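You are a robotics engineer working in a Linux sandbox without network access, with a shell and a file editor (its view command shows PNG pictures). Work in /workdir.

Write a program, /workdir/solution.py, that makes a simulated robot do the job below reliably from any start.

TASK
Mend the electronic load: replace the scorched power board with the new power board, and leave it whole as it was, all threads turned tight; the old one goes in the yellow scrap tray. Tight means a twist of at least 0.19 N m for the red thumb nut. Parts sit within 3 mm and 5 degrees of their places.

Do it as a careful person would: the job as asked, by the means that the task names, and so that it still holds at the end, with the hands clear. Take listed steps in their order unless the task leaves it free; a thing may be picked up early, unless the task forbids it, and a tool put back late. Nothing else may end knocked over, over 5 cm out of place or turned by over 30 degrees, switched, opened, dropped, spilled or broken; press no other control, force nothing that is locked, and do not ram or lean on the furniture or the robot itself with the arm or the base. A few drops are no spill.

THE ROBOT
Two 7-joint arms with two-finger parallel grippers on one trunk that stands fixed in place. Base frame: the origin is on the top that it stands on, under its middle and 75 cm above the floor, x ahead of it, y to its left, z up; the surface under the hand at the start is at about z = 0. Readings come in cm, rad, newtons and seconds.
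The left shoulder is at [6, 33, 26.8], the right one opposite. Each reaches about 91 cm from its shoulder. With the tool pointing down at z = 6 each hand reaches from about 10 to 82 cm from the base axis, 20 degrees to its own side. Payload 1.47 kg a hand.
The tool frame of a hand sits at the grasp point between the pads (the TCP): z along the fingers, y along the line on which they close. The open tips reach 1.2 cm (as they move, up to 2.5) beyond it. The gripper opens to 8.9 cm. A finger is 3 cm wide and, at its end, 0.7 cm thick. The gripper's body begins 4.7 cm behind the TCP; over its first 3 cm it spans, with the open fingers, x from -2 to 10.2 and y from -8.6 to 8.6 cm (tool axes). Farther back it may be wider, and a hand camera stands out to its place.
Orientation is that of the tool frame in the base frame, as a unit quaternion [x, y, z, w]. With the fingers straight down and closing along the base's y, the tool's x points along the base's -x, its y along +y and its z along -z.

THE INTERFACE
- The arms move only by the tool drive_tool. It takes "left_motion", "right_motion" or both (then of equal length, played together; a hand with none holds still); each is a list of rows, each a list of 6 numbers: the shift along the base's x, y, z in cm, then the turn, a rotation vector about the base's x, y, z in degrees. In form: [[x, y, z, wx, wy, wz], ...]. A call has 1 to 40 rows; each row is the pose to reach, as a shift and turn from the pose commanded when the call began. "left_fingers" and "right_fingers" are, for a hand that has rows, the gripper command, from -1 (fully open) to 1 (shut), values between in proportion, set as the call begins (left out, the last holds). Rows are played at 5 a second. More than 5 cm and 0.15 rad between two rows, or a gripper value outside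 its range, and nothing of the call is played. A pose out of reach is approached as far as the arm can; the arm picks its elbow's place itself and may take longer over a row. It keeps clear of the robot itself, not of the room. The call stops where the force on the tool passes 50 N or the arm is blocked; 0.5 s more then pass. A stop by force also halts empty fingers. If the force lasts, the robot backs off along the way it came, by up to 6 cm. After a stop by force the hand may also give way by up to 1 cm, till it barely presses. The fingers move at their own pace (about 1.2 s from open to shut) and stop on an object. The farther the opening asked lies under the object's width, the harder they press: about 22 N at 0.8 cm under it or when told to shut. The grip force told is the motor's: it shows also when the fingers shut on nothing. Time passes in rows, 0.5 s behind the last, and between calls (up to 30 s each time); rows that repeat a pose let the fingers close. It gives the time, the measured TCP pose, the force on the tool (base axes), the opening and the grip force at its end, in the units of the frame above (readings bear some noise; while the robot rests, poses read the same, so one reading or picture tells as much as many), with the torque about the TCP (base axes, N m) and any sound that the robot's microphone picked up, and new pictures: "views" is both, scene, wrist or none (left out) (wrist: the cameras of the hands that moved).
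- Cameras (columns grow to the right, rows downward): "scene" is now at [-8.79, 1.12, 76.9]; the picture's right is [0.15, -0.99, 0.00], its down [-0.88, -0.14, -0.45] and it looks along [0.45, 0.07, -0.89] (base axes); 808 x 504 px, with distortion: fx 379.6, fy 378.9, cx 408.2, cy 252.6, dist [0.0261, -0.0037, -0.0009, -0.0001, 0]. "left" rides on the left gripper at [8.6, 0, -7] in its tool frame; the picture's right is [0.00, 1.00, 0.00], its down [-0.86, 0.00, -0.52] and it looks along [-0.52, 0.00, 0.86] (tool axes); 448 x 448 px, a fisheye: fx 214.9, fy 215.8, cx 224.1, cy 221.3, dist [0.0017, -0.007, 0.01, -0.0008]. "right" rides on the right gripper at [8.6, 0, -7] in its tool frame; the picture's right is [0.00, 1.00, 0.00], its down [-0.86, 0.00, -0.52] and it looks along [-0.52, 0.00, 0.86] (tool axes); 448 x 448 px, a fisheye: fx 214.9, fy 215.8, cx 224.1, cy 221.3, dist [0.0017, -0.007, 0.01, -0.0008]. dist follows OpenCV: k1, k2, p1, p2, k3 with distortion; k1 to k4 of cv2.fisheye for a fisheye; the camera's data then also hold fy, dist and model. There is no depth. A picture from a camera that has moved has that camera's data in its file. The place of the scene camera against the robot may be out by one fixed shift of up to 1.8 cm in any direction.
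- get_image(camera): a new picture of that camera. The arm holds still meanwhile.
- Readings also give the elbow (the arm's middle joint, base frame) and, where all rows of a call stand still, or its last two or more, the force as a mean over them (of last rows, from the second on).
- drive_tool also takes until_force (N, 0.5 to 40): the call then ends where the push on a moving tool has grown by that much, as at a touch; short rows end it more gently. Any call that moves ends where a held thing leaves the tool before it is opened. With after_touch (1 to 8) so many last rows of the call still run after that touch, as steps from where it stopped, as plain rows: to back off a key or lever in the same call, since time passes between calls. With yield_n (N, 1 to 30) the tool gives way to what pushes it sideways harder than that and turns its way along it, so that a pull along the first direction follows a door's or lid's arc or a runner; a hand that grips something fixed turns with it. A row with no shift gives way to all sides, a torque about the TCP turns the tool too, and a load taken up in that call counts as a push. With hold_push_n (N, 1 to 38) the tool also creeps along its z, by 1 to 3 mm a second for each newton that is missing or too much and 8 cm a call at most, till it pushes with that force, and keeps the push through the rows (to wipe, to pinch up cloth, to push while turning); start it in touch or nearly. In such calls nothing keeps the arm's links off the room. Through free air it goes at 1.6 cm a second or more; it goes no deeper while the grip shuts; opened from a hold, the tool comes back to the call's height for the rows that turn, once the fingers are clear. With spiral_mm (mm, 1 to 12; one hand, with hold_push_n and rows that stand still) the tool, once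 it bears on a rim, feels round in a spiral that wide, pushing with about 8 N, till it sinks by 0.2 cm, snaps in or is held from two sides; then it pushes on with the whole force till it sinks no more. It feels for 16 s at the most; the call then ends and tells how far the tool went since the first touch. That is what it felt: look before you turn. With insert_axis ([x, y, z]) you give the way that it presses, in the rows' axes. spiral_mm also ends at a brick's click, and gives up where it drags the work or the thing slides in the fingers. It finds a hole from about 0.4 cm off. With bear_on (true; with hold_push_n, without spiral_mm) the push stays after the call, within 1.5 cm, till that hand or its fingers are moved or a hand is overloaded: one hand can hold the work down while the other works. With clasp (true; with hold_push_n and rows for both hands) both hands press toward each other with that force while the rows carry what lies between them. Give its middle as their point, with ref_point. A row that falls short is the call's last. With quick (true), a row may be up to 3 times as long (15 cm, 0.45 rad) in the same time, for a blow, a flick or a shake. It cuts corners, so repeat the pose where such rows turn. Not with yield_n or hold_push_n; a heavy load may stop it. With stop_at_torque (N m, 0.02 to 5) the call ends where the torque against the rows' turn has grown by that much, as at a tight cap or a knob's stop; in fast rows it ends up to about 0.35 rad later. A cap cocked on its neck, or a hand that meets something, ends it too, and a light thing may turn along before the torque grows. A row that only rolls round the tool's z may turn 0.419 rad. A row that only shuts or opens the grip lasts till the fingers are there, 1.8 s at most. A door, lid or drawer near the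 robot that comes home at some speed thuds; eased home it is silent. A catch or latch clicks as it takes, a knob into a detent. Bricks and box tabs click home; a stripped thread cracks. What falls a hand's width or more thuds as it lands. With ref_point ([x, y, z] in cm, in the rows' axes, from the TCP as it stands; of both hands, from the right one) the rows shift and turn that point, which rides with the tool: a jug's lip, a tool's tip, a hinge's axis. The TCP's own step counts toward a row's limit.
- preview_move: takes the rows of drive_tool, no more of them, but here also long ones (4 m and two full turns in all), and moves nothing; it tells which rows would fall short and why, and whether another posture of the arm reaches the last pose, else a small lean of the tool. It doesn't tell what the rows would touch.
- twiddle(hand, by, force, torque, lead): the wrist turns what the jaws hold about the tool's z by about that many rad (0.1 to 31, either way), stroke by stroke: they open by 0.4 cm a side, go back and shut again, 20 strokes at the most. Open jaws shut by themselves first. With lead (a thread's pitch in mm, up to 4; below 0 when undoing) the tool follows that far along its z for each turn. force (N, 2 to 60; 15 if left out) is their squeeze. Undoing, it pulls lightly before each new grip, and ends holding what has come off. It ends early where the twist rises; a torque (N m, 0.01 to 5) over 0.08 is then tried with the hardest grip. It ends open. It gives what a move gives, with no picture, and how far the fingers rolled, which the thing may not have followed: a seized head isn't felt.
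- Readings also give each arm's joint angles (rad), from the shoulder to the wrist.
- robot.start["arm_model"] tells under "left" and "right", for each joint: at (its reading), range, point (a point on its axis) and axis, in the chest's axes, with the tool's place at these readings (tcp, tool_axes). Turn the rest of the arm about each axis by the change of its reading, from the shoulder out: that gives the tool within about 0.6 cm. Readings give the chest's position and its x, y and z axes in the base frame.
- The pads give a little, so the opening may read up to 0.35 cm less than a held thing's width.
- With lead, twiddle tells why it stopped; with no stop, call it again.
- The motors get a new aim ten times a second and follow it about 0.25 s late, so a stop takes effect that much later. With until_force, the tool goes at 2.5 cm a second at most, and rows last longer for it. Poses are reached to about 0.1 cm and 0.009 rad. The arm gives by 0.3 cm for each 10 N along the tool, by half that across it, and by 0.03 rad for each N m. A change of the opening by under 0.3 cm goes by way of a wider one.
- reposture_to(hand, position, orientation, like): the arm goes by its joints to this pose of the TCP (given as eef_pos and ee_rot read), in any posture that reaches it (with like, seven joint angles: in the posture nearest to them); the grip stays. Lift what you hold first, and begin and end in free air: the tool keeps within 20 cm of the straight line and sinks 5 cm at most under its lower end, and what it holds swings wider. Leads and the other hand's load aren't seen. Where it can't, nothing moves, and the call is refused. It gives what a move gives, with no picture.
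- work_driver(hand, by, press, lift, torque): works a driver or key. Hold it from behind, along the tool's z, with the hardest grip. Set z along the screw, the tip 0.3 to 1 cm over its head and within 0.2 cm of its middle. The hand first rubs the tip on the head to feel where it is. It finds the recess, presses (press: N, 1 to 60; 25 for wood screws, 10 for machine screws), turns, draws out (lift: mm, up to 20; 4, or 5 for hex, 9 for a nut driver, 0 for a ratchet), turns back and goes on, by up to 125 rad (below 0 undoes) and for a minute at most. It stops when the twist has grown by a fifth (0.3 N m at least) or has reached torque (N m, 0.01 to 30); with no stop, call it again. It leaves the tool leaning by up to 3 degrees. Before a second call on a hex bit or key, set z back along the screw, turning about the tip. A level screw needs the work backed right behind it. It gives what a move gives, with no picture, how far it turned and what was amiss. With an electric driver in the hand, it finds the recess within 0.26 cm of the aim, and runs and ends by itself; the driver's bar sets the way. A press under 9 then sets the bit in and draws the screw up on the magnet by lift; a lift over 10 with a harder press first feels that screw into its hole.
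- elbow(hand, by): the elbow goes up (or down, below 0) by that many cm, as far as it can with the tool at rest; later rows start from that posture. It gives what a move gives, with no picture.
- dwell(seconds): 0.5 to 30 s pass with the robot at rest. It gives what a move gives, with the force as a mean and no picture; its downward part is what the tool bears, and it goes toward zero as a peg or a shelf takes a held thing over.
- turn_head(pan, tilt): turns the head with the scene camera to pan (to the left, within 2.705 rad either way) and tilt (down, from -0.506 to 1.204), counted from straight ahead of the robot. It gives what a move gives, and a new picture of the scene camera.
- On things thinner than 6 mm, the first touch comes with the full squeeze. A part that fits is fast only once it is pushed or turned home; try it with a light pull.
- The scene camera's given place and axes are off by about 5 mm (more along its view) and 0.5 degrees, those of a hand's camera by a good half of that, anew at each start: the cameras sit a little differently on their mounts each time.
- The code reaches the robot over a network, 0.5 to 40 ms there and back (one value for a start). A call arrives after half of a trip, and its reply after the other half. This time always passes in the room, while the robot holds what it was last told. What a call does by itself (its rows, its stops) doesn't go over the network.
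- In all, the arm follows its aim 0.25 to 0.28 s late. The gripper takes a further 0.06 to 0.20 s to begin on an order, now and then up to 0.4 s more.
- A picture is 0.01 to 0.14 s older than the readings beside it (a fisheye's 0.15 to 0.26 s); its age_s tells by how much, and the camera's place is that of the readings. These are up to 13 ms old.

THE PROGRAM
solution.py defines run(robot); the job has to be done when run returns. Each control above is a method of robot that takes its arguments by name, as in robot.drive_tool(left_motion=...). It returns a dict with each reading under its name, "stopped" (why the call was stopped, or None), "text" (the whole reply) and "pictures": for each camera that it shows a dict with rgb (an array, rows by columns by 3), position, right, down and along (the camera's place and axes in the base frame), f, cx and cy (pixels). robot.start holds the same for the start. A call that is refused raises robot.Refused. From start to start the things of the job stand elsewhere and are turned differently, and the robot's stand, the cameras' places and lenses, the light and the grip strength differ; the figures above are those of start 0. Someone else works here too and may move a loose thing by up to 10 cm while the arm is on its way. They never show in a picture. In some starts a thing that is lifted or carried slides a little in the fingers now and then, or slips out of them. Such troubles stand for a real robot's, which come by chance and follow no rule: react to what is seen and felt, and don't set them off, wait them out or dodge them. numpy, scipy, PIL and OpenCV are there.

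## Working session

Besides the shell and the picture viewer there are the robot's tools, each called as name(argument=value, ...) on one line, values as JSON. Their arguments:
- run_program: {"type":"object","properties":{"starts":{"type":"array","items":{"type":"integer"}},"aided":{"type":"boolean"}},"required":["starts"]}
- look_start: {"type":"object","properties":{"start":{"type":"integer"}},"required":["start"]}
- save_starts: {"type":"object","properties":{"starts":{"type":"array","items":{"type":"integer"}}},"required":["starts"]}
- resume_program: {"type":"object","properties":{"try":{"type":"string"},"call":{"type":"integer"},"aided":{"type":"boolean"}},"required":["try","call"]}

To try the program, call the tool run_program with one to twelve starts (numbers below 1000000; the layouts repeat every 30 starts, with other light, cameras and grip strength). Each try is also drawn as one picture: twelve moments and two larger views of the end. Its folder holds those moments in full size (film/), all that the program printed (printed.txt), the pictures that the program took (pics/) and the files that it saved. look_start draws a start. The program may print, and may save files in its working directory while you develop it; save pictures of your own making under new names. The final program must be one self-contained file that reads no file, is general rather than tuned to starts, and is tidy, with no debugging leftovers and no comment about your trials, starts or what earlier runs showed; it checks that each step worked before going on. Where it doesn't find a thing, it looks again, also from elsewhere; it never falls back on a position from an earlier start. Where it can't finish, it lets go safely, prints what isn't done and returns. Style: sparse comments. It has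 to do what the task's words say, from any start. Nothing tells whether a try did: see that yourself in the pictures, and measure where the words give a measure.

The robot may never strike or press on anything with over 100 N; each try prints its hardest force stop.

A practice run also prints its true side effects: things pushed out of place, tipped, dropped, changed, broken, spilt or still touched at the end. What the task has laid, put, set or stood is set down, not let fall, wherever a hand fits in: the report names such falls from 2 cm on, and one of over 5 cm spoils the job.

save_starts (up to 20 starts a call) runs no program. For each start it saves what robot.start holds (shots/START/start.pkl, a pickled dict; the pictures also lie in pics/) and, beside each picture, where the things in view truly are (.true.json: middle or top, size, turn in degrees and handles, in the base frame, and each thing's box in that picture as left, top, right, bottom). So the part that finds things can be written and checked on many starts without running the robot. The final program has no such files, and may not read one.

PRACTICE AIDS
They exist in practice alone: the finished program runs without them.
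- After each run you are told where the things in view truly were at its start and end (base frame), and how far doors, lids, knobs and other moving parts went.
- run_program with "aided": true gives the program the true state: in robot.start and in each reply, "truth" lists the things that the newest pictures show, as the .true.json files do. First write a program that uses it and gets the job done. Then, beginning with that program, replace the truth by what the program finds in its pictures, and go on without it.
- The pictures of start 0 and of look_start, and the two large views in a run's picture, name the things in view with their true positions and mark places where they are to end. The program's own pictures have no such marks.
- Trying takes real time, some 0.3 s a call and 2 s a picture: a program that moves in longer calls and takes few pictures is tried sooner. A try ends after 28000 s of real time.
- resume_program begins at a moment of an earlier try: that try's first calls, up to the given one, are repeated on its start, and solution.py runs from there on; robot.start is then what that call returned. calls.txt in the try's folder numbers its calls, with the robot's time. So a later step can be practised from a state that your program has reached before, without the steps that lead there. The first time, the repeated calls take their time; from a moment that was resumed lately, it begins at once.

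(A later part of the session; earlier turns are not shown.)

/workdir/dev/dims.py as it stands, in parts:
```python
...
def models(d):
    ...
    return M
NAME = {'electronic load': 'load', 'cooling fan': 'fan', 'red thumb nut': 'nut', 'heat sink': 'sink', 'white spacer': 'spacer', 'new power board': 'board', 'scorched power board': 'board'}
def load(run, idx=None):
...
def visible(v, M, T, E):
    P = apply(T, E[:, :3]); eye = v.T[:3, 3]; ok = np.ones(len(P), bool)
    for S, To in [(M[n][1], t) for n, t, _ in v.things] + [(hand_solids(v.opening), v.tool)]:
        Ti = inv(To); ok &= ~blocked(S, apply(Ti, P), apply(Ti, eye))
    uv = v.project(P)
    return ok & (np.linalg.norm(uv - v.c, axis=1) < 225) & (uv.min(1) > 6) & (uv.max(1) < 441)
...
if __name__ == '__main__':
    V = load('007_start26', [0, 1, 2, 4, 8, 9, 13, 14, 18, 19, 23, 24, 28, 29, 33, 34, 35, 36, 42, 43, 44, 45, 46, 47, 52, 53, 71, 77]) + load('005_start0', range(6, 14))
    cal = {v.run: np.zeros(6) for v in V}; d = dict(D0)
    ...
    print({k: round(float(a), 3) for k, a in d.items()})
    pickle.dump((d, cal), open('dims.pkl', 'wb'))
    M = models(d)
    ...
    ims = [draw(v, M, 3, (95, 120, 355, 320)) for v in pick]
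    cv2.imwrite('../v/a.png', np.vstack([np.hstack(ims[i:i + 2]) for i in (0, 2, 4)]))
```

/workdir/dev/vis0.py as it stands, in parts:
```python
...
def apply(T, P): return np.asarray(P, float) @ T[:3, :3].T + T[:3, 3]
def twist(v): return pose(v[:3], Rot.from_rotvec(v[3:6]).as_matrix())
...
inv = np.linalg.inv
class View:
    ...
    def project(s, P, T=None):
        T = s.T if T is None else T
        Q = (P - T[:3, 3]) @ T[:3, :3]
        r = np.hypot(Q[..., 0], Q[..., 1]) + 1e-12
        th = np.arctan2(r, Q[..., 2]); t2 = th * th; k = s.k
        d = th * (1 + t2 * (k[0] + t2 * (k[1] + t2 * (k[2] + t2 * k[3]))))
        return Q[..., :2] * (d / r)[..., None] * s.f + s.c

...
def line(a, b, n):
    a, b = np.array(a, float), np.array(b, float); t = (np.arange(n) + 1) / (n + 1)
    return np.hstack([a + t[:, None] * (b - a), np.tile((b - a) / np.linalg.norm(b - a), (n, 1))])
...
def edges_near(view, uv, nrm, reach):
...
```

View /workdir/v/a.png

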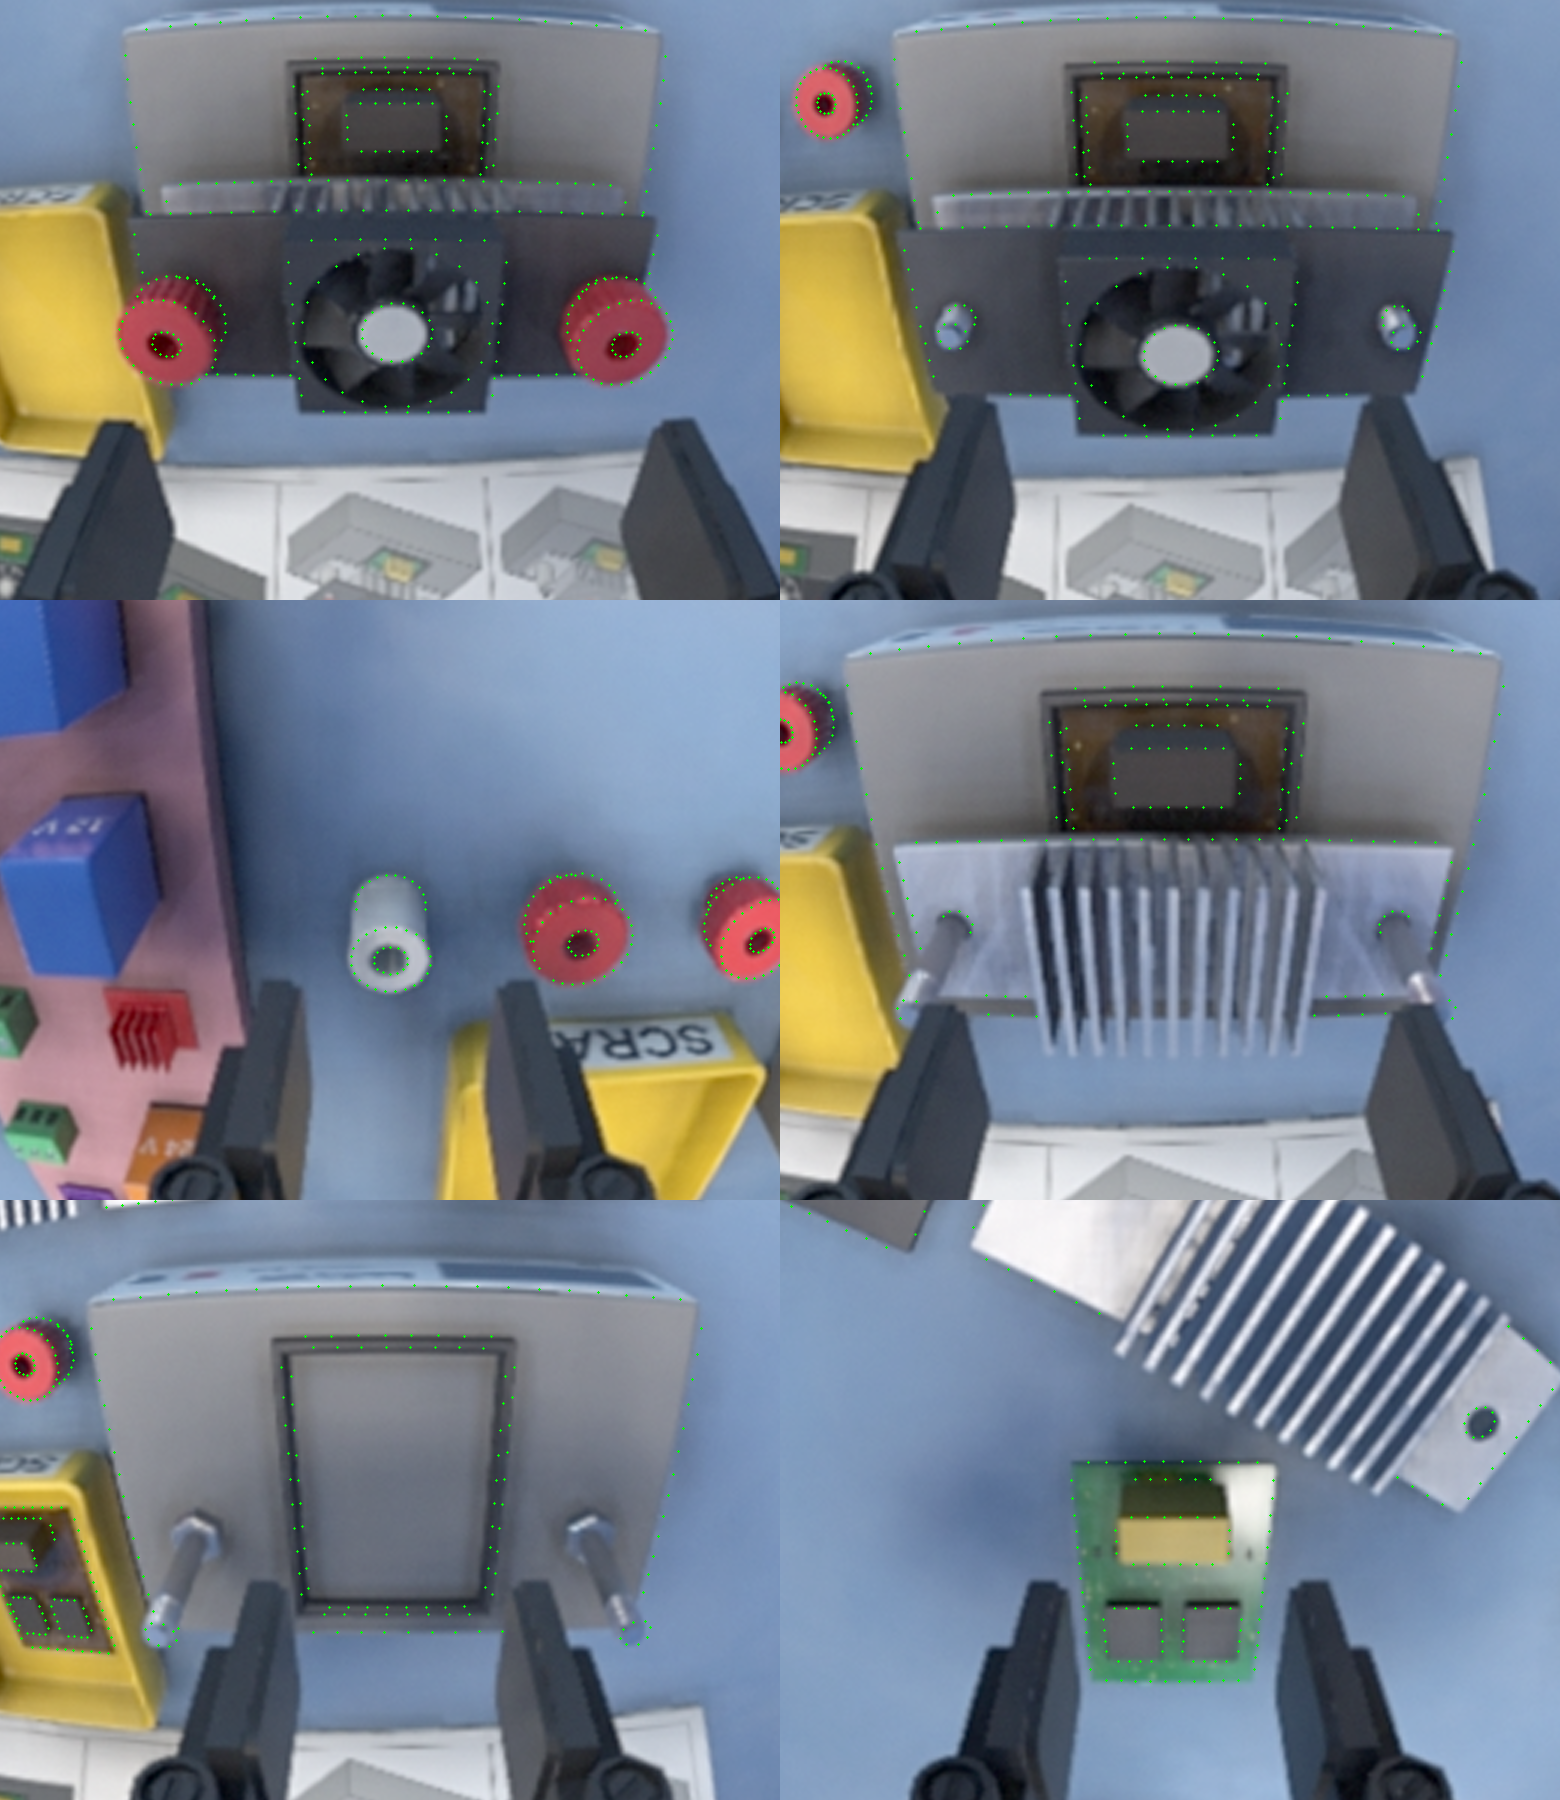

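```bash
cd /workdir/dev && cat > dims2.py <<'E'
from dims import *
d, cal = pickle.load(open('dims.pkl', 'rb'))
M = models(d)
def observe(v, reach, names=None):
    obs = []
    for n, T, full in v.things:
        if full.startswith('scorched') or T[2, 3] < 0.5 and n != 'load': continue
        E = M[n][0]; ok = visible(v, M, T, E)
        if ok.sum() < 5: continue
        P = apply(T, E[ok, :3]); uv = v.project(P); tan = v.project(P + .01 * E[ok, 3:] @ T[:3, :3].T) - uv
        nrm = tan[:, ::-1] * [1, -1]; nrm /= np.linalg.norm(nrm, axis=1)[:, None]
        off, g = edges_near(v, uv, nrm, reach)
        obs.append((P, uv + off[:, None] * nrm, nrm, np.clip(g / .15, 0, 1)))
    return [np.concatenate(a) for a in zip(*obs)]
V = load('005_start0', range(6, 13)) + load('007_start26', [0, 1, 2]) + load('007_start0', [0,1,2]) + load('007_start6', [0,1,2])
for v in V:
    x = np.zeros(6)
    for reach in (8, 6, 4, 3, 2, 2):
        v.T = v.told @ twist(x); P, tgt, nrm, w = observe(v, reach)
        s = least_squares(lambda x: ((v.project(P, v.told @ twist(x)) - tgt) * nrm).sum(1) * w, x, loss='cauchy', f_scale=.25 * reach ** .7); x = s.x
    print(v.run, v.tag, x, np.median(np.abs(s.fun[w > .5])).round(3), 'tcp err', (apply(v.told @ twist(x) @ inv(v.told), [[37.4, 19, 10]]) - [37.4, 19, 10]) @ v.told[:3, :3])
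    v.T = v.told @ twist(x); v.o = (P, tgt, nrm, s.fun, w)
ims = []
for v in V[0], V[2], V[4], V[7]:
    sc = 3; im = cv2.resize((255 * (v.rgb[..., ::-1] / 255.) ** .7).astype(np.uint8), None, fx=sc, fy=sc, interpolation=cv2.INTER_CUBIC)
    P, tgt, nrm, r, w = v.o
    for u, n, a, ww in zip(v.project(P), nrm, r, w):
        if ww > .5:
            p = (u + .5) * sc - .5; cv2.line(im, tuple(p.round().astype(int)), tuple((p - n * a * 15).round().astype(int)), (0, 255, 0), 1); cv2.circle(im, tuple(p.round().astype(int)), 1, (0, 255, 255), -1)
    ims.append(im[90 * sc:310 * sc, 95 * sc:355 * sc])
cv2.imwrite('../v/a.png', np.vstack([np.hstack(ims[:2]), np.hstack(ims[2:])]))
E
time python3 dims2.py
```

```text
005_start0 6 ('load', 0) [ 0.243  0.145  0.182 -0.009 -0.009  0.   ] 0.333 tcp err [[0.1   0.289 0.176]]
005_start0 7 ('load', -45) [-0.07   0.284  0.009  0.003  0.01   0.003] 0.375 tcp err [[0.086 0.238 0.01 ]]
005_start0 8 ('load', -90) [ 0.055  0.381 -0.037  0.01  -0.001  0.004] 0.47 tcp err [[ 0.03   0.224 -0.032]]
005_start0 9 ('load', -135) [ 0.054  0.098  0.215 -0.007 -0.005  0.001] 0.303 tcp err [[-0.028  0.206  0.21 ]]
005_start0 10 ('load', -180) [ 0.156  0.202  0.169 -0.005 -0.009  0.002] 0.353 tcp err [[0.014 0.285 0.165]]
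005_start0 11 ('load', -225) [ 0.203  0.132  0.262 -0.009 -0.011  0.001] 0.359 tcp err [[0.035 0.272 0.253]]
005_start0 12 ('load', -270) [ 0.205  0.108  0.269 -0.011 -0.01   0.   ] 0.316 tcp err [[0.045 0.284 0.26 ]]
007_start26 0 cal [-0.244 -0.132  0.191 -0.002  0.009  0.002] 0.326 tcp err [[-0.102 -0.107  0.189]]
007_start26 1 cal [-0.218 -0.316  0.218 -0.011 -0.001  0.   ] 0.336 tcp err [[-0.229 -0.146  0.212]]
007_start26 2 cal [-0.232  0.034  0.199  0.002 -0.004 -0.002] 0.39 tcp err [[-0.295 -0.003  0.201]]
007_start0 0 cal [ 0.237  0.118  0.181 -0.01  -0.007  0.002] 0.319 tcp err [[0.12  0.271 0.175]]
007_start0 1 cal [ 0.142 -0.012  0.201 -0.013 -0.006  0.004] 0.295 tcp err [[0.039 0.197 0.193]]
007_start0 2 cal [ 0.157  0.226  0.192 -0.001 -0.01   0.002] 0.366 tcp err [[-0.006  0.245  0.191]]
007_start6 0 cal [ 0.138 -0.045  0.629 -0.006  0.015  0.003] 0.321 tcp err [[0.364 0.044 0.624]]
007_start6 1 cal [ 0.318  0.173  0.425  0.006  0.003 -0.   ] 0.417 tcp err [[0.363 0.076 0.429]]
007_start6 2 cal [ 0.392  0.055  0.641 -0.003  0.001 -0.   ] 0.403 tcp err [[0.408 0.098 0.639]]
real	0m3.744s
user	0m3.492s
sys	0m0.335s
```

View /workdir/v/a.png

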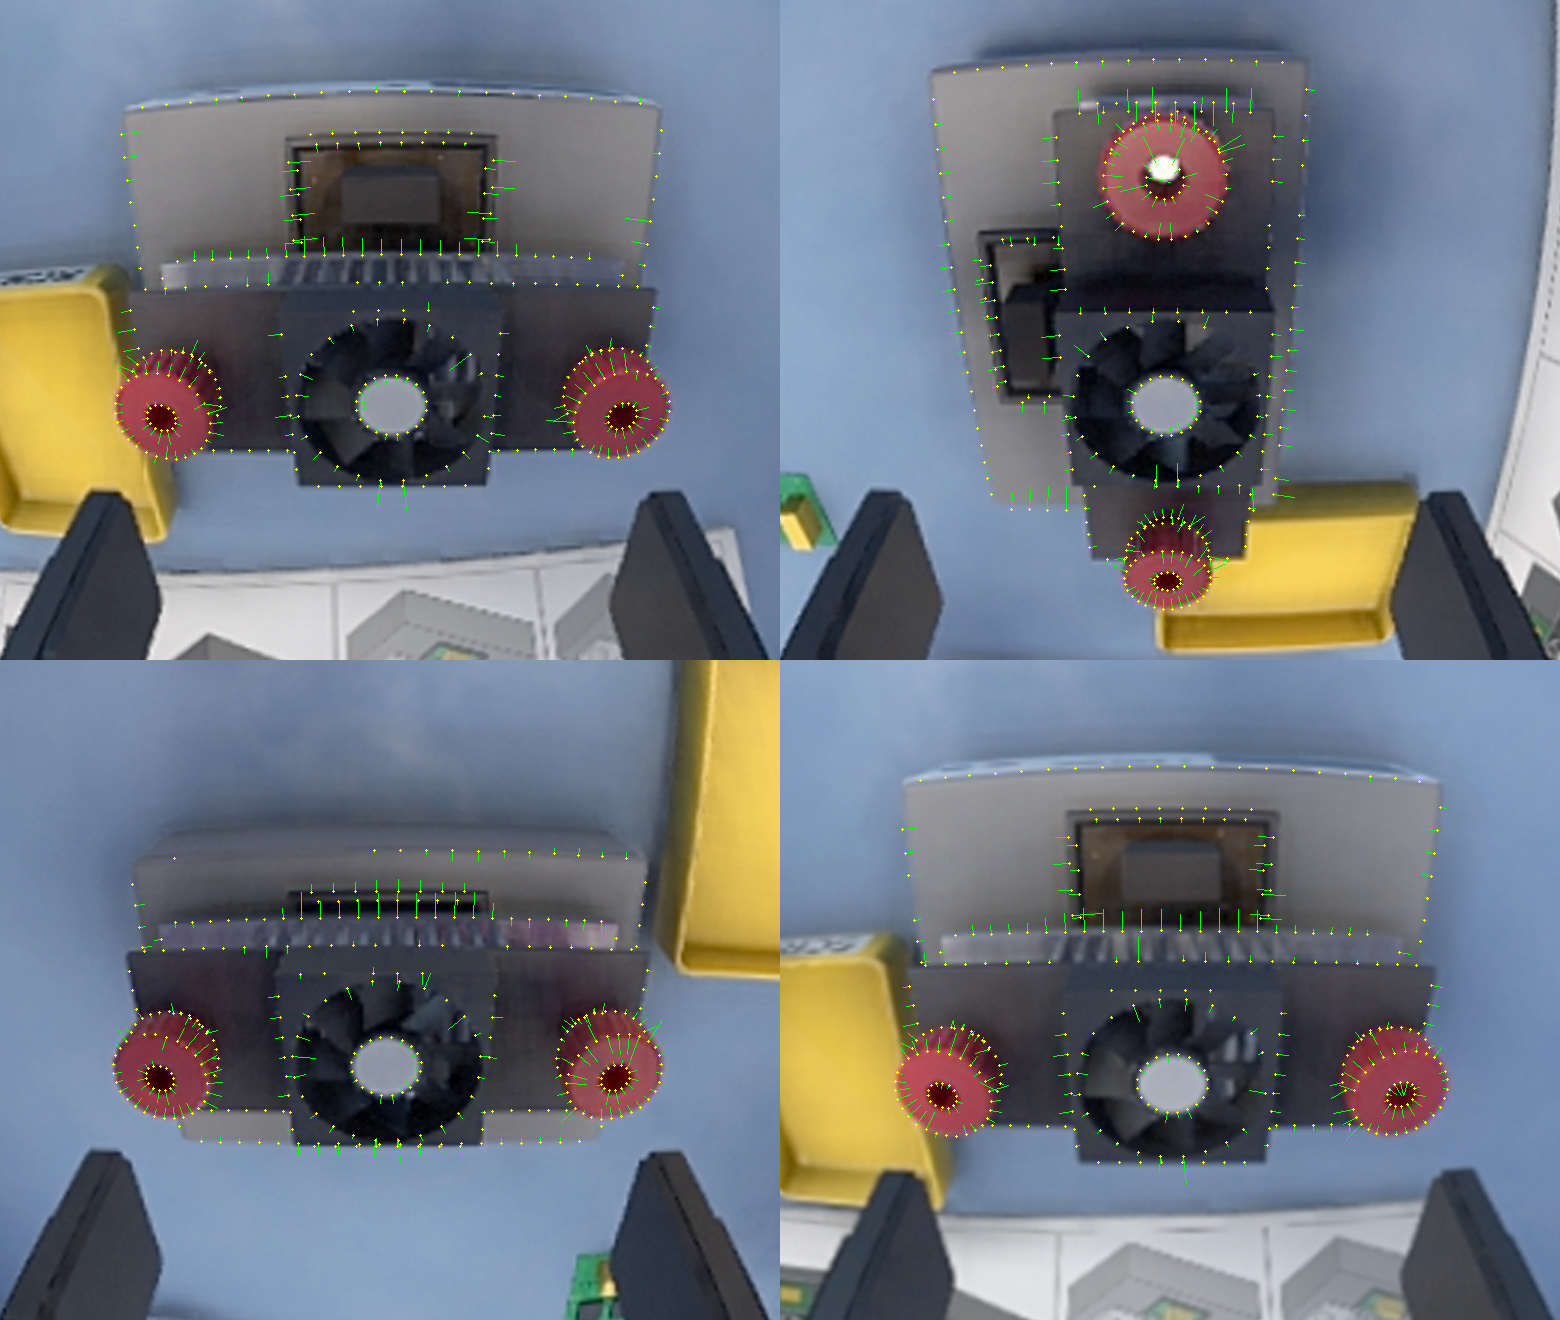

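```bash
cd /workdir; ls; ls dev runs; wc -l dev/*.py; cat dev/base.py; cat dev/kin_cls.py
```

```text
dev
list_starts.py
mont.py
pics
runs
shots
solution.py
start0
v
dev:
base.py
dims.pkl
dims.py
dims2.py
e1.py
e2.py
e3.py
e4.py
kin.py
kin_cls.py
sheet.py
vis0.py

runs:
003_start0
004_start0
005_start0
006_start0
007_start0
007_start13
007_start26
007_start6
   45 dev/base.py
   86 dev/dims.py
   31 dev/dims2.py
   22 dev/e1.py
   31 dev/e2.py
   59 dev/e3.py
  104 dev/e4.py
   42 dev/kin.py
   29 dev/kin_cls.py
   15 dev/sheet.py
   79 dev/vis0.py
  543 total
import math, pickle
import numpy as np
import cv2
from scipy.spatial.transform import Rotation as Rot

DOWN = np.diag([-1.0, 1.0, -1.0])
def rz(deg):
    return Rot.from_euler('z', deg, degrees=True).as_matrix()
def ry(deg):
    return Rot.from_euler('y', deg, degrees=True).as_matrix()
def down(yaw, pitch=0):
    return rz(yaw) @ ry(pitch) @ DOWN

class X:
    def __init__(s, robot):
        s.r = robot; s.last = robot.start; s.shots = []
    def call(s, name, **k):
        s.last = getattr(s.r, name)(**k)
        return s.last
    def pos(s, h='left'): return np.array(s.last[h + '_eef_pos'], float)
    def R(s, h='left'): return Rot.from_quat(s.last[h + '_ee_rot']).as_matrix()
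    def move(s, p=None, R=None, h='left', step=3.0, astep=8.0, grip=None, hold=0, **k):
        p0, R0 = s.pos(h), s.R(h)
        d = np.zeros(3) if p is None else np.array(p, float) - p0
        w = np.zeros(3) if R is None else Rot.from_matrix(R @ R0.T).as_rotvec(degrees=True)
        n = max(1, int(math.ceil(max(np.linalg.norm(d) / step, np.linalg.norm(w) / astep))))
        n = min(n, 40 - hold)
        rows = [list(map(float, np.r_[d, w] * (i + 1) / n)) for i in range(n)]
        rows += [rows[-1]] * hold
        k[h + '_motion'] = rows
        if grip is not None: k[h + '_fingers'] = grip
        r = s.call('drive_tool', **k)
        if r['stopped']: print('stopped', r['stopped'])
        return r
    def grip(s, g, h='left'):
        return s.call('drive_tool', **{h + '_motion': [[0] * 6], h + '_fingers': g})
    def shot(s, tag, cam='left'):
        r = s.r.get_image(camera=cam)
        s.shots.append((tag, cam, r, {k: v for k, v in s.last.items() if k not in ('pictures', 'truth')}))
        return r
    def show(s, tag, h='left'):
        l = s.last
        print(tag, 't', l['clock'], 'p', l[h + '_eef_pos'], 'q', l[h + '_ee_rot'], 'F', l[h + '_wrist_force'], 'T', l[h + '_ft_torque'], 'open', l[h + '_opening'], l[h + '_grip_force'], 'j', l[h + '_joint angles'])
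    def save(s):
        pickle.dump(s.shots, open('shots.pkl', 'wb'))
class Kin:
    def __init__(s, start, h):
        m = start['arm_model'][h]
        s.at = np.array(m['at']); s.lim = np.array(m['range'])
        s.pt = np.array(m['point']) + np.array(start['chest position'])
        s.ax = np.array(m['axis']); s.ax /= np.linalg.norm(s.ax, axis=1)[:, None]
        s.tcp = np.array(m['tcp']) + np.array(start['chest position'])
        s.R0 = np.array(m['tool_axes']).T
    def fk(s, q):
        R = np.eye(3); t = np.zeros(3); P = []; A = []
        for i in range(7):
            p = R @ s.pt[i] + t; a = R @ s.ax[i]
            P.append(p); A.append(a)
            Q = Rot.from_rotvec(a * (q[i] - s.at[i])).as_matrix()
            R = Q @ R; t = Q @ (t - p) + p
        return R @ s.tcp + t, R @ s.R0, np.array(P), np.array(A)
    def ik(s, p, R, q0, n=100, pull=None):
        q = np.array(q0, float)
        for _ in range(n):
            pp, RR, P, A = s.fk(q)
            e = np.r_[(p - pp) / 30, Rot.from_matrix(R @ RR.T).as_rotvec()]
            J = np.vstack([np.cross(A, pp - P).T / 30, A.T])
            Ji = J.T @ np.linalg.inv(J @ J.T + 1e-4 * np.eye(6))
            dq = Ji @ e
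            if pull is not None: dq += (np.eye(7) - Ji @ J) @ (0.2 * (pull - q) * np.array([0,0,1,0,0,0,0]))
            dq *= min(1, 0.3 / (np.abs(dq).max() + 1e-9))
            q = np.clip(q + dq, s.lim[:, 0], s.lim[:, 1])
            if np.abs(dq).max() < 1e-4: break
        return q, np.linalg.norm(e[:3]) * 30, np.linalg.norm(e[3:])
```

```bash
cd /workdir; cat dev/vis0.py; cat dev/dims.py; cat dev/sheet.py; cat mont.py
```

```text
import math
import numpy as np, cv2
from scipy.spatial.transform import Rotation as Rot
from scipy.optimize import least_squares

def pose(p=(0, 0, 0), R=None):
    T = np.eye(4); T[:3, 3] = p
    if R is not None: T[:3, :3] = R
    return T
def apply(T, P): return np.asarray(P, float) @ T[:3, :3].T + T[:3, 3]
def twist(v): return pose(v[:3], Rot.from_rotvec(v[3:6]).as_matrix())
def rz(d): return Rot.from_euler('z', d, degrees=True).as_matrix()
inv = np.linalg.inv

class View:
    def __init__(s, pic, tool=None, opening=None):
        s.rgb = pic['rgb']; s.k = np.array(pic['dist'], float); s.fish = pic['model'] == 'fisheye'
        s.f = np.array([pic['f'], pic['fy']]); s.c = np.array([pic['cx'], pic['cy']])
        R = Rot.from_matrix(np.array([pic['right'], pic['down'], pic['along']]).T).as_matrix()
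        s.told = pose(pic['position'], R); s.T = s.told.copy(); s.tool = tool; s.opening = opening
        s.img = cv2.GaussianBlur(np.log(s.rgb.astype(np.float32) + 25), (0, 0), 0.6)
    def project(s, P, T=None):
        T = s.T if T is None else T
        Q = (P - T[:3, 3]) @ T[:3, :3]
        r = np.hypot(Q[..., 0], Q[..., 1]) + 1e-12
        th = np.arctan2(r, Q[..., 2]); t2 = th * th; k = s.k
        d = th * (1 + t2 * (k[0] + t2 * (k[1] + t2 * (k[2] + t2 * k[3]))))
        return Q[..., :2] * (d / r)[..., None] * s.f + s.c

def box(x0, x1, y0, y1, z0, z1): return ('box', np.array([x0, y0, z0], float), np.array([x1, y1, z1], float))
def cyl(x, y, r, z0, z1): return ('cyl', np.array([x, y], float), r, z0, z1)

def blocked(solids, P, eye, eps=0.04):
    D = eye - P; hit = np.zeros(len(P), bool)
    D = np.where(np.abs(D) < 1e-9, 1e-9, D)
    for s in solids:
        if s[0] == 'box':
            a, b = (s[1] + eps - P) / D, (s[2] - eps - P) / D
            lo, hi = np.minimum(a, b).max(1), np.maximum(a, b).min(1)
        else:
            a, b = (s[3] + eps - P[:, 2]) / D[:, 2], (s[4] - eps - P[:, 2]) / D[:, 2]
            q = P[:, :2] - s[1]; A = (D[:, :2] ** 2).sum(1); B = (q * D[:, :2]).sum(1)
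            disc = B * B - A * ((q * q).sum(1) - (s[2] - eps) ** 2)
            w = np.sqrt(np.maximum(disc, 0))
            lo = np.maximum(np.minimum(a, b), (-B - w) / A); hi = np.minimum(np.maximum(a, b), (-B + w) / A)
        hit |= (hi > np.maximum(lo, 0)) & (lo < 1)
    return hit

def tip(w): return 2.53 - 1.28 * (w / 8.87) ** 2.9
def hand_solids(w):
    e, h = tip(w), w / 2; out = [box(-3, 4.2, -7, 7, -14, -4.6)]
    for x, y0, y1, z0, z1 in ((1.6, h - .08, h + .9, e - 6, e + .1), (1.6, h + .5, h + 1.5, e - 6, e - 1.2), (1.7, h + .2, h + 2.6, e - 6, e - 3.3), (1.7, 1, 8.8, -6, e - 4.8)):
        out += [box(-x, x, y0, y1, z0, z1), box(-x, x, -y1, -y0, z0, z1)]
    return out

def line(a, b, n):
    a, b = np.array(a, float), np.array(b, float); t = (np.arange(n) + 1) / (n + 1)
    return np.hstack([a + t[:, None] * (b - a), np.tile((b - a) / np.linalg.norm(b - a), (n, 1))])
def ring(x, y, z, r, n):
    a = (np.arange(n) + .5) * 2 * np.pi / n; o = np.zeros(n)
    return np.c_[x + r * np.cos(a), y + r * np.sin(a), o + z, -np.sin(a), np.cos(a), o]
def rect(x0, x1, y0, y1, z, nx, ny):
    return np.vstack([line((x0, y, z), (x1, y, z), nx) for y in (y0, y1)] + [line((x, y0, z), (x, y1, z), ny) for x in (x0, x1)])
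def posts(x0, x1, y0, y1, z0, z1, n):
    return np.vstack([line((x, y, z0), (x, y, z1), n) for x in (x0, x1) for y in (y0, y1)])

def edges_near(view, uv, nrm, reach):
    t = np.arange(-reach - 1, reach + 1.01, 0.5); tan = nrm[:, ::-1] * [1, -1]; prof = 0
    for o in (-1, 0, 1):
        G = (uv[:, None] + o * tan[:, None] + t[None, :, None] * nrm[:, None]).astype(np.float32)
        prof = prof + cv2.remap(view.img, G[..., 0], G[..., 1], cv2.INTER_CUBIC) / 3
    g = np.linalg.norm(prof[:, 2:] - prof[:, :-2], axis=2); t = t[1:-1]
    peak = (g[:, 1:-1] >= g[:, :-2]) & (g[:, 1:-1] > g[:, 2:])
    sc = np.where(peak, np.sqrt(g[:, 1:-1]) * np.exp(-0.5 * (t[1:-1] / (0.6 * reach)) ** 2), 0)
    j = sc.argmax(1) + 1; i = np.arange(len(uv))
    a, b, c = g[i, j - 1], g[i, j], g[i, j + 1]
    off = t[j] + 0.25 * (a - c) / np.minimum(a - 2 * b + c, -1e-9)
    ok = sc.max(1) > 0
    return np.where(ok, off, 0), np.where(ok, b, 0)
import sys, pickle
from vis0 import *
np.set_printoptions(precision=3, suppress=True, linewidth=170)
D0 = dict(bx=5.5, by=8.0, bz=4.6, fox=4.2, foy=2.9, fix=3.9, fiy=2.6, fz=5.0, sr=0.33, sz=9.2,
  px=2.3, py=6.8, pz=0.3, hx=2.5, hz=1.8, hub=0.72, hubz=1.75, fring=2.35, fhole=0.43,
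  nr=1.3, nz0=0.8, nh=0.4, nb=0.9,
  kx=2.3, ky=6.8, kz=0.5, kf=3.1, khole=0.43,
  cr=0.9, ch=0.42,
  qz=0.16, c0=-3.1, c1=-1.9, cy=1.3, cz=1.9, m0=0.4, m1=2.4, my0=0.2, my1=1.9, mz=0.6, qx=3.8, qy=2.5)
def models(d):
    g = type('D', (), d)
    M = {}
    M['load'] = (np.vstack([rect(-g.bx, g.bx, -g.by, g.by, g.bz, 14, 20), rect(-g.fox, g.fox, -g.foy, g.foy, g.fz, 10, 8), rect(-g.fix, g.fix, -g.fiy, g.fiy, g.fz, 10, 8)] + [ring(1.4, y, g.sz, g.sr, 8) for y in (-5.6, 5.6)]),
        [box(-g.bx, g.bx, -g.by, g.by, 0, g.bz)] + [cyl(1.4, y, g.sr, 4.6, g.sz) for y in (-5.6, 5.6)])
    M['fan'] = (np.vstack([rect(-g.px, g.px, -g.py, g.py, g.pz, 8, 24), rect(-g.hx, g.hx, -g.hx, g.hx, g.hz, 8, 8), ring(0, 0, g.hubz, g.hub, 20), ring(0, 0, g.hz, g.fring, 24)] + [ring(0, y, g.pz, g.fhole, 10) for y in (-5.6, 5.6)]),
        [box(-g.px, g.px, -g.py, g.py, 0, g.pz), box(-g.hx, g.hx, -g.hx, g.hx, 0, g.hz - .1)])
    M['nut'] = (np.vstack([ring(0, 0, 2, g.nr, 28), ring(0, 0, g.nz0, g.nr, 28), ring(0, 0, 2, g.nh, 14), ring(0, 0, 0, g.nb, 20)]), [cyl(0, 0, g.nr, g.nz0, 2), cyl(0, 0, g.nb, 0, 1)])
    M['sink'] = (np.vstack([rect(-g.kx, g.kx, -g.ky, g.ky, g.kz, 8, 24)] + [ring(0, y, g.kz, g.khole, 10) for y in (-5.6, 5.6)]), [box(-g.kx, g.kx, -g.ky, g.ky, 0, g.kz), box(-g.kx, g.kx, -g.kf, g.kf, 0, 2.6)])
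    M['spacer'] = (np.vstack([ring(0, 0, 2.4, g.cr, 24), ring(0, 0, 0, g.cr, 24), ring(0, 0, 2.4, g.ch, 14)]), [cyl(0, 0, g.cr, 0, 2.4)])
    M['board'] = (np.vstack([rect(-g.qx, g.qx, -g.qy, g.qy, g.qz, 14, 10), rect(g.c0, g.c1, -g.cy, g.cy, g.cz, 3, 6), rect(g.c0, g.c1, -g.cy, g.cy, g.qz, 3, 6), rect(g.m0, g.m1, g.my0, g.my1, g.mz, 4, 4), rect(g.m0, g.m1, -g.my1, -g.my0, g.mz, 4, 4)]),
        [box(-g.qx, g.qx, -g.qy, g.qy, 0, g.qz), box(g.c0, g.c1, -g.cy, g.cy, 0, g.cz), box(g.m0, g.m1, g.my0, g.my1, 0, g.mz), box(g.m0, g.m1, -g.my1, -g.my0, 0, g.mz)])
    return M
NAME = {'electronic load': 'load', 'cooling fan': 'fan', 'red thumb nut': 'nut', 'heat sink': 'sink', 'white spacer': 'spacer', 'new power board': 'board', 'scorched power board': 'board'}
def load(run, idx=None):
    sh = pickle.load(open(f'../runs/{run}/shots.pkl', 'rb')); out = []
    for i, (tag, cam, r, l) in enumerate(sh):
        if cam != 'right' or (idx is not None and i not in idx): continue
        v = View(r['pictures'][cam], pose(l['right_eef_pos'], Rot.from_quat(l['right_ee_rot']).as_matrix()), l['right_opening'])
        v.things = [(NAME[t['name']], pose([*t['centre'][:2], t['foot_top_z'][0]], rz(t['yaw'] + 90)), t['name']) for t in r['truth'] if t['name'] in NAME]
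        if not any(t[0] == 'load' for t in v.things): v.things.append(('load', pose([36, 19, 0]), 'electronic load'))
        v.tag = f'{i} {tag}'; v.run = run; out.append(v)
    return out
def visible(v, M, T, E):
    P = apply(T, E[:, :3]); eye = v.T[:3, 3]; ok = np.ones(len(P), bool)
    for S, To in [(M[n][1], t) for n, t, _ in v.things] + [(hand_solids(v.opening), v.tool)]:
        Ti = inv(To); ok &= ~blocked(S, apply(Ti, P), apply(Ti, eye))
    uv = v.project(P)
    return ok & (np.linalg.norm(uv - v.c, axis=1) < 225) & (uv.min(1) > 6) & (uv.max(1) < 441)
def draw(v, M, sc=4, crop=(75, 110, 375, 380)):
    im = (255 * (v.rgb[..., ::-1] / 255.) ** .7).astype(np.uint8)
    im = cv2.resize(im, None, fx=sc, fy=sc, interpolation=cv2.INTER_CUBIC)
    for n, T, _ in v.things:
        E = M[n][0]; ok = visible(v, M, T, E)
        for u in v.project(apply(T, E[ok, :3])): cv2.circle(im, tuple(np.round((u + .5) * sc - .5).astype(int)), 1, (0, 255, 0), -1)
    return im[crop[1] * sc:crop[3] * sc, crop[0] * sc:crop[2] * sc]
def run(V, d, free, cal, reaches, freepose=True):
    runs = sorted({v.run for v in V}); keys = list(free)
    for reach in reaches:
        M = models(d); obs = []
        for v in V:
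            v.T = v.told @ twist(cal[v.run])
            for n, T, full in v.things:
                if full.startswith('scorched'): continue
                E = M[n][0]; ok = visible(v, M, T, E)
                if ok.sum() < 5 or np.linalg.norm(T[:3, 3] - v.T[:3, 3]) > 26: continue
                P = apply(T, E[ok, :3]); uv = v.project(P); tan = v.project(P + .01 * E[ok, 3:] @ T[:3, :3].T) - uv
                nrm = tan[:, ::-1] * [1, -1]; nrm /= np.linalg.norm(nrm, axis=1)[:, None]
                off, g = edges_near(v, uv, nrm, reach)
                obs.append((v, n, T, ok, uv + off[:, None] * nrm, nrm, np.clip(g / .15, 0, 1)))
        pk = sorted({(o[1], *np.round(o[2][:3, 3], 2)) for o in obs if o[2][2, 3] < 0.1 and o[1] != 'load'})
        def res(x):
            dd = dict(d); dd.update({k: d[k] + a for k, a in zip(keys, x)}); M = models(dd); r = []
            C = {u: twist(x[len(keys) + 6 * i:]) for i, u in enumerate(runs)}
            px = x[len(keys) + 6 * len(runs):]
            for v, n, T, ok, tgt, nrm, w in obs:
                k = (n, *np.round(T[:3, 3], 2))
                if k in pk: j = 3 * pk.index(k); T = T @ twist(np.array([px[j], px[j + 1], 0, 0, 0, px[j + 2]]))
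                r.append(((v.project(apply(T, M[n][0][ok, :3]), v.told @ C[v.run]) - tgt) * nrm).sum(1) * w)
            return np.concatenate(r + [x[:len(keys)] * .5, px * .5])
        x0 = np.r_[np.zeros(len(keys)), np.concatenate([cal[u] for u in runs]), np.zeros(3 * len(pk))]
        s = least_squares(res, x0, loss='cauchy', f_scale=0.25 * reach ** .7, max_nfev=8)
        for k, a in zip(keys, s.x): d[k] += a
        for i, u in enumerate(runs): cal[u] = s.x[len(keys) + 6 * i:][:6]
        print(reach, 'med', np.median(np.abs(s.fun[s.fun != 0])), cal)
    for v in V: v.T = v.told @ twist(cal[v.run])
if __name__ == '__main__':
    V = load('007_start26', [0, 1, 2, 4, 8, 9, 13, 14, 18, 19, 23, 24, 28, 29, 33, 34, 35, 36, 42, 43, 44, 45, 46, 47, 52, 53, 71, 77]) + load('005_start0', range(6, 14))
    cal = {v.run: np.zeros(6) for v in V}; d = dict(D0)
    run(V, d, [], cal, [8, 6, 4, 3])
    run(V, d, [k for k in d if k not in ()], cal, [4, 3, 3, 2, 2])
    print({k: round(float(a), 3) for k, a in d.items()})
    pickle.dump((d, cal), open('dims.pkl', 'wb'))
    M = models(d)
    pick = [v for v in V if v.tag.split()[0] in ('0', '14', '23', '29', '44', '47') and v.run.startswith('007')]
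    ims = [draw(v, M, 3, (95, 120, 355, 320)) for v in pick]
    cv2.imwrite('../v/a.png', np.vstack([np.hstack(ims[i:i + 2]) for i in (0, 2, 4)]))
import sys,pickle,cv2,numpy as np
# sheet.py run out scale cols crop idx...
sh=pickle.load(open(f'/workdir/runs/{sys.argv[1]}/shots.pkl','rb'))
if len(sys.argv)==2:
    print([(i,s[0]) for i,s in enumerate(sh)]); sys.exit()
out,sc,cols=sys.argv[2],float(sys.argv[3]),int(sys.argv[4]); c=list(map(int,sys.argv[5].split(',')))
ims=[]
for i in map(int,sys.argv[6:]):
    tag,cam,r,l=sh[i]
    im=r['pictures'][cam]['rgb'][c[1]:c[3],c[0]:c[2],::-1]
    im=(255*(im/255.)**0.7).astype(np.uint8)
    im=cv2.resize(im,None,fx=sc,fy=sc,interpolation=cv2.INTER_CUBIC)
    cv2.putText(im,f'{i} {tag}',(5,15),0,0.5,(0,255,255),1); ims.append(im)
while len(ims)%cols: ims.append(np.zeros_like(ims[0]))
cv2.imwrite('/workdir/v/'+out,np.vstack([np.hstack(ims[i:i+cols]) for i in range(0,len(ims),cols)]))
import sys,cv2,numpy as np
# mont.py out scale cols files...
out,sc,cols=sys.argv[1],float(sys.argv[2]),int(sys.argv[3])
ims=[]
for f in sys.argv[4:]:
    crop=None
    if ':' in f: f,c=f.split(':'); crop=list(map(int,c.split(',')))
    im=cv2.imread(f)
    if crop: im=im[crop[1]:crop[3],crop[0]:crop[2]]
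    im=cv2.resize(im,None,fx=sc,fy=sc,interpolation=cv2.INTER_CUBIC)
    cv2.putText(im,f.split('/')[-1][:-4],(5,15),0,0.5,(0,255,255),1)
    ims.append(im)
h=max(i.shape[0] for i in ims);w=max(i.shape[1] for i in ims)
ims=[cv2.copyMakeBorder(i,0,h-i.shape[0],0,w-i.shape[1],cv2.BORDER_CONSTANT) for i in ims]
while len(ims)%cols: ims.append(np.zeros_like(ims[0]))
cv2.imwrite(out,np.vstack([np.hstack(ims[i:i+cols]) for i in range(0,len(ims),cols)]))
```

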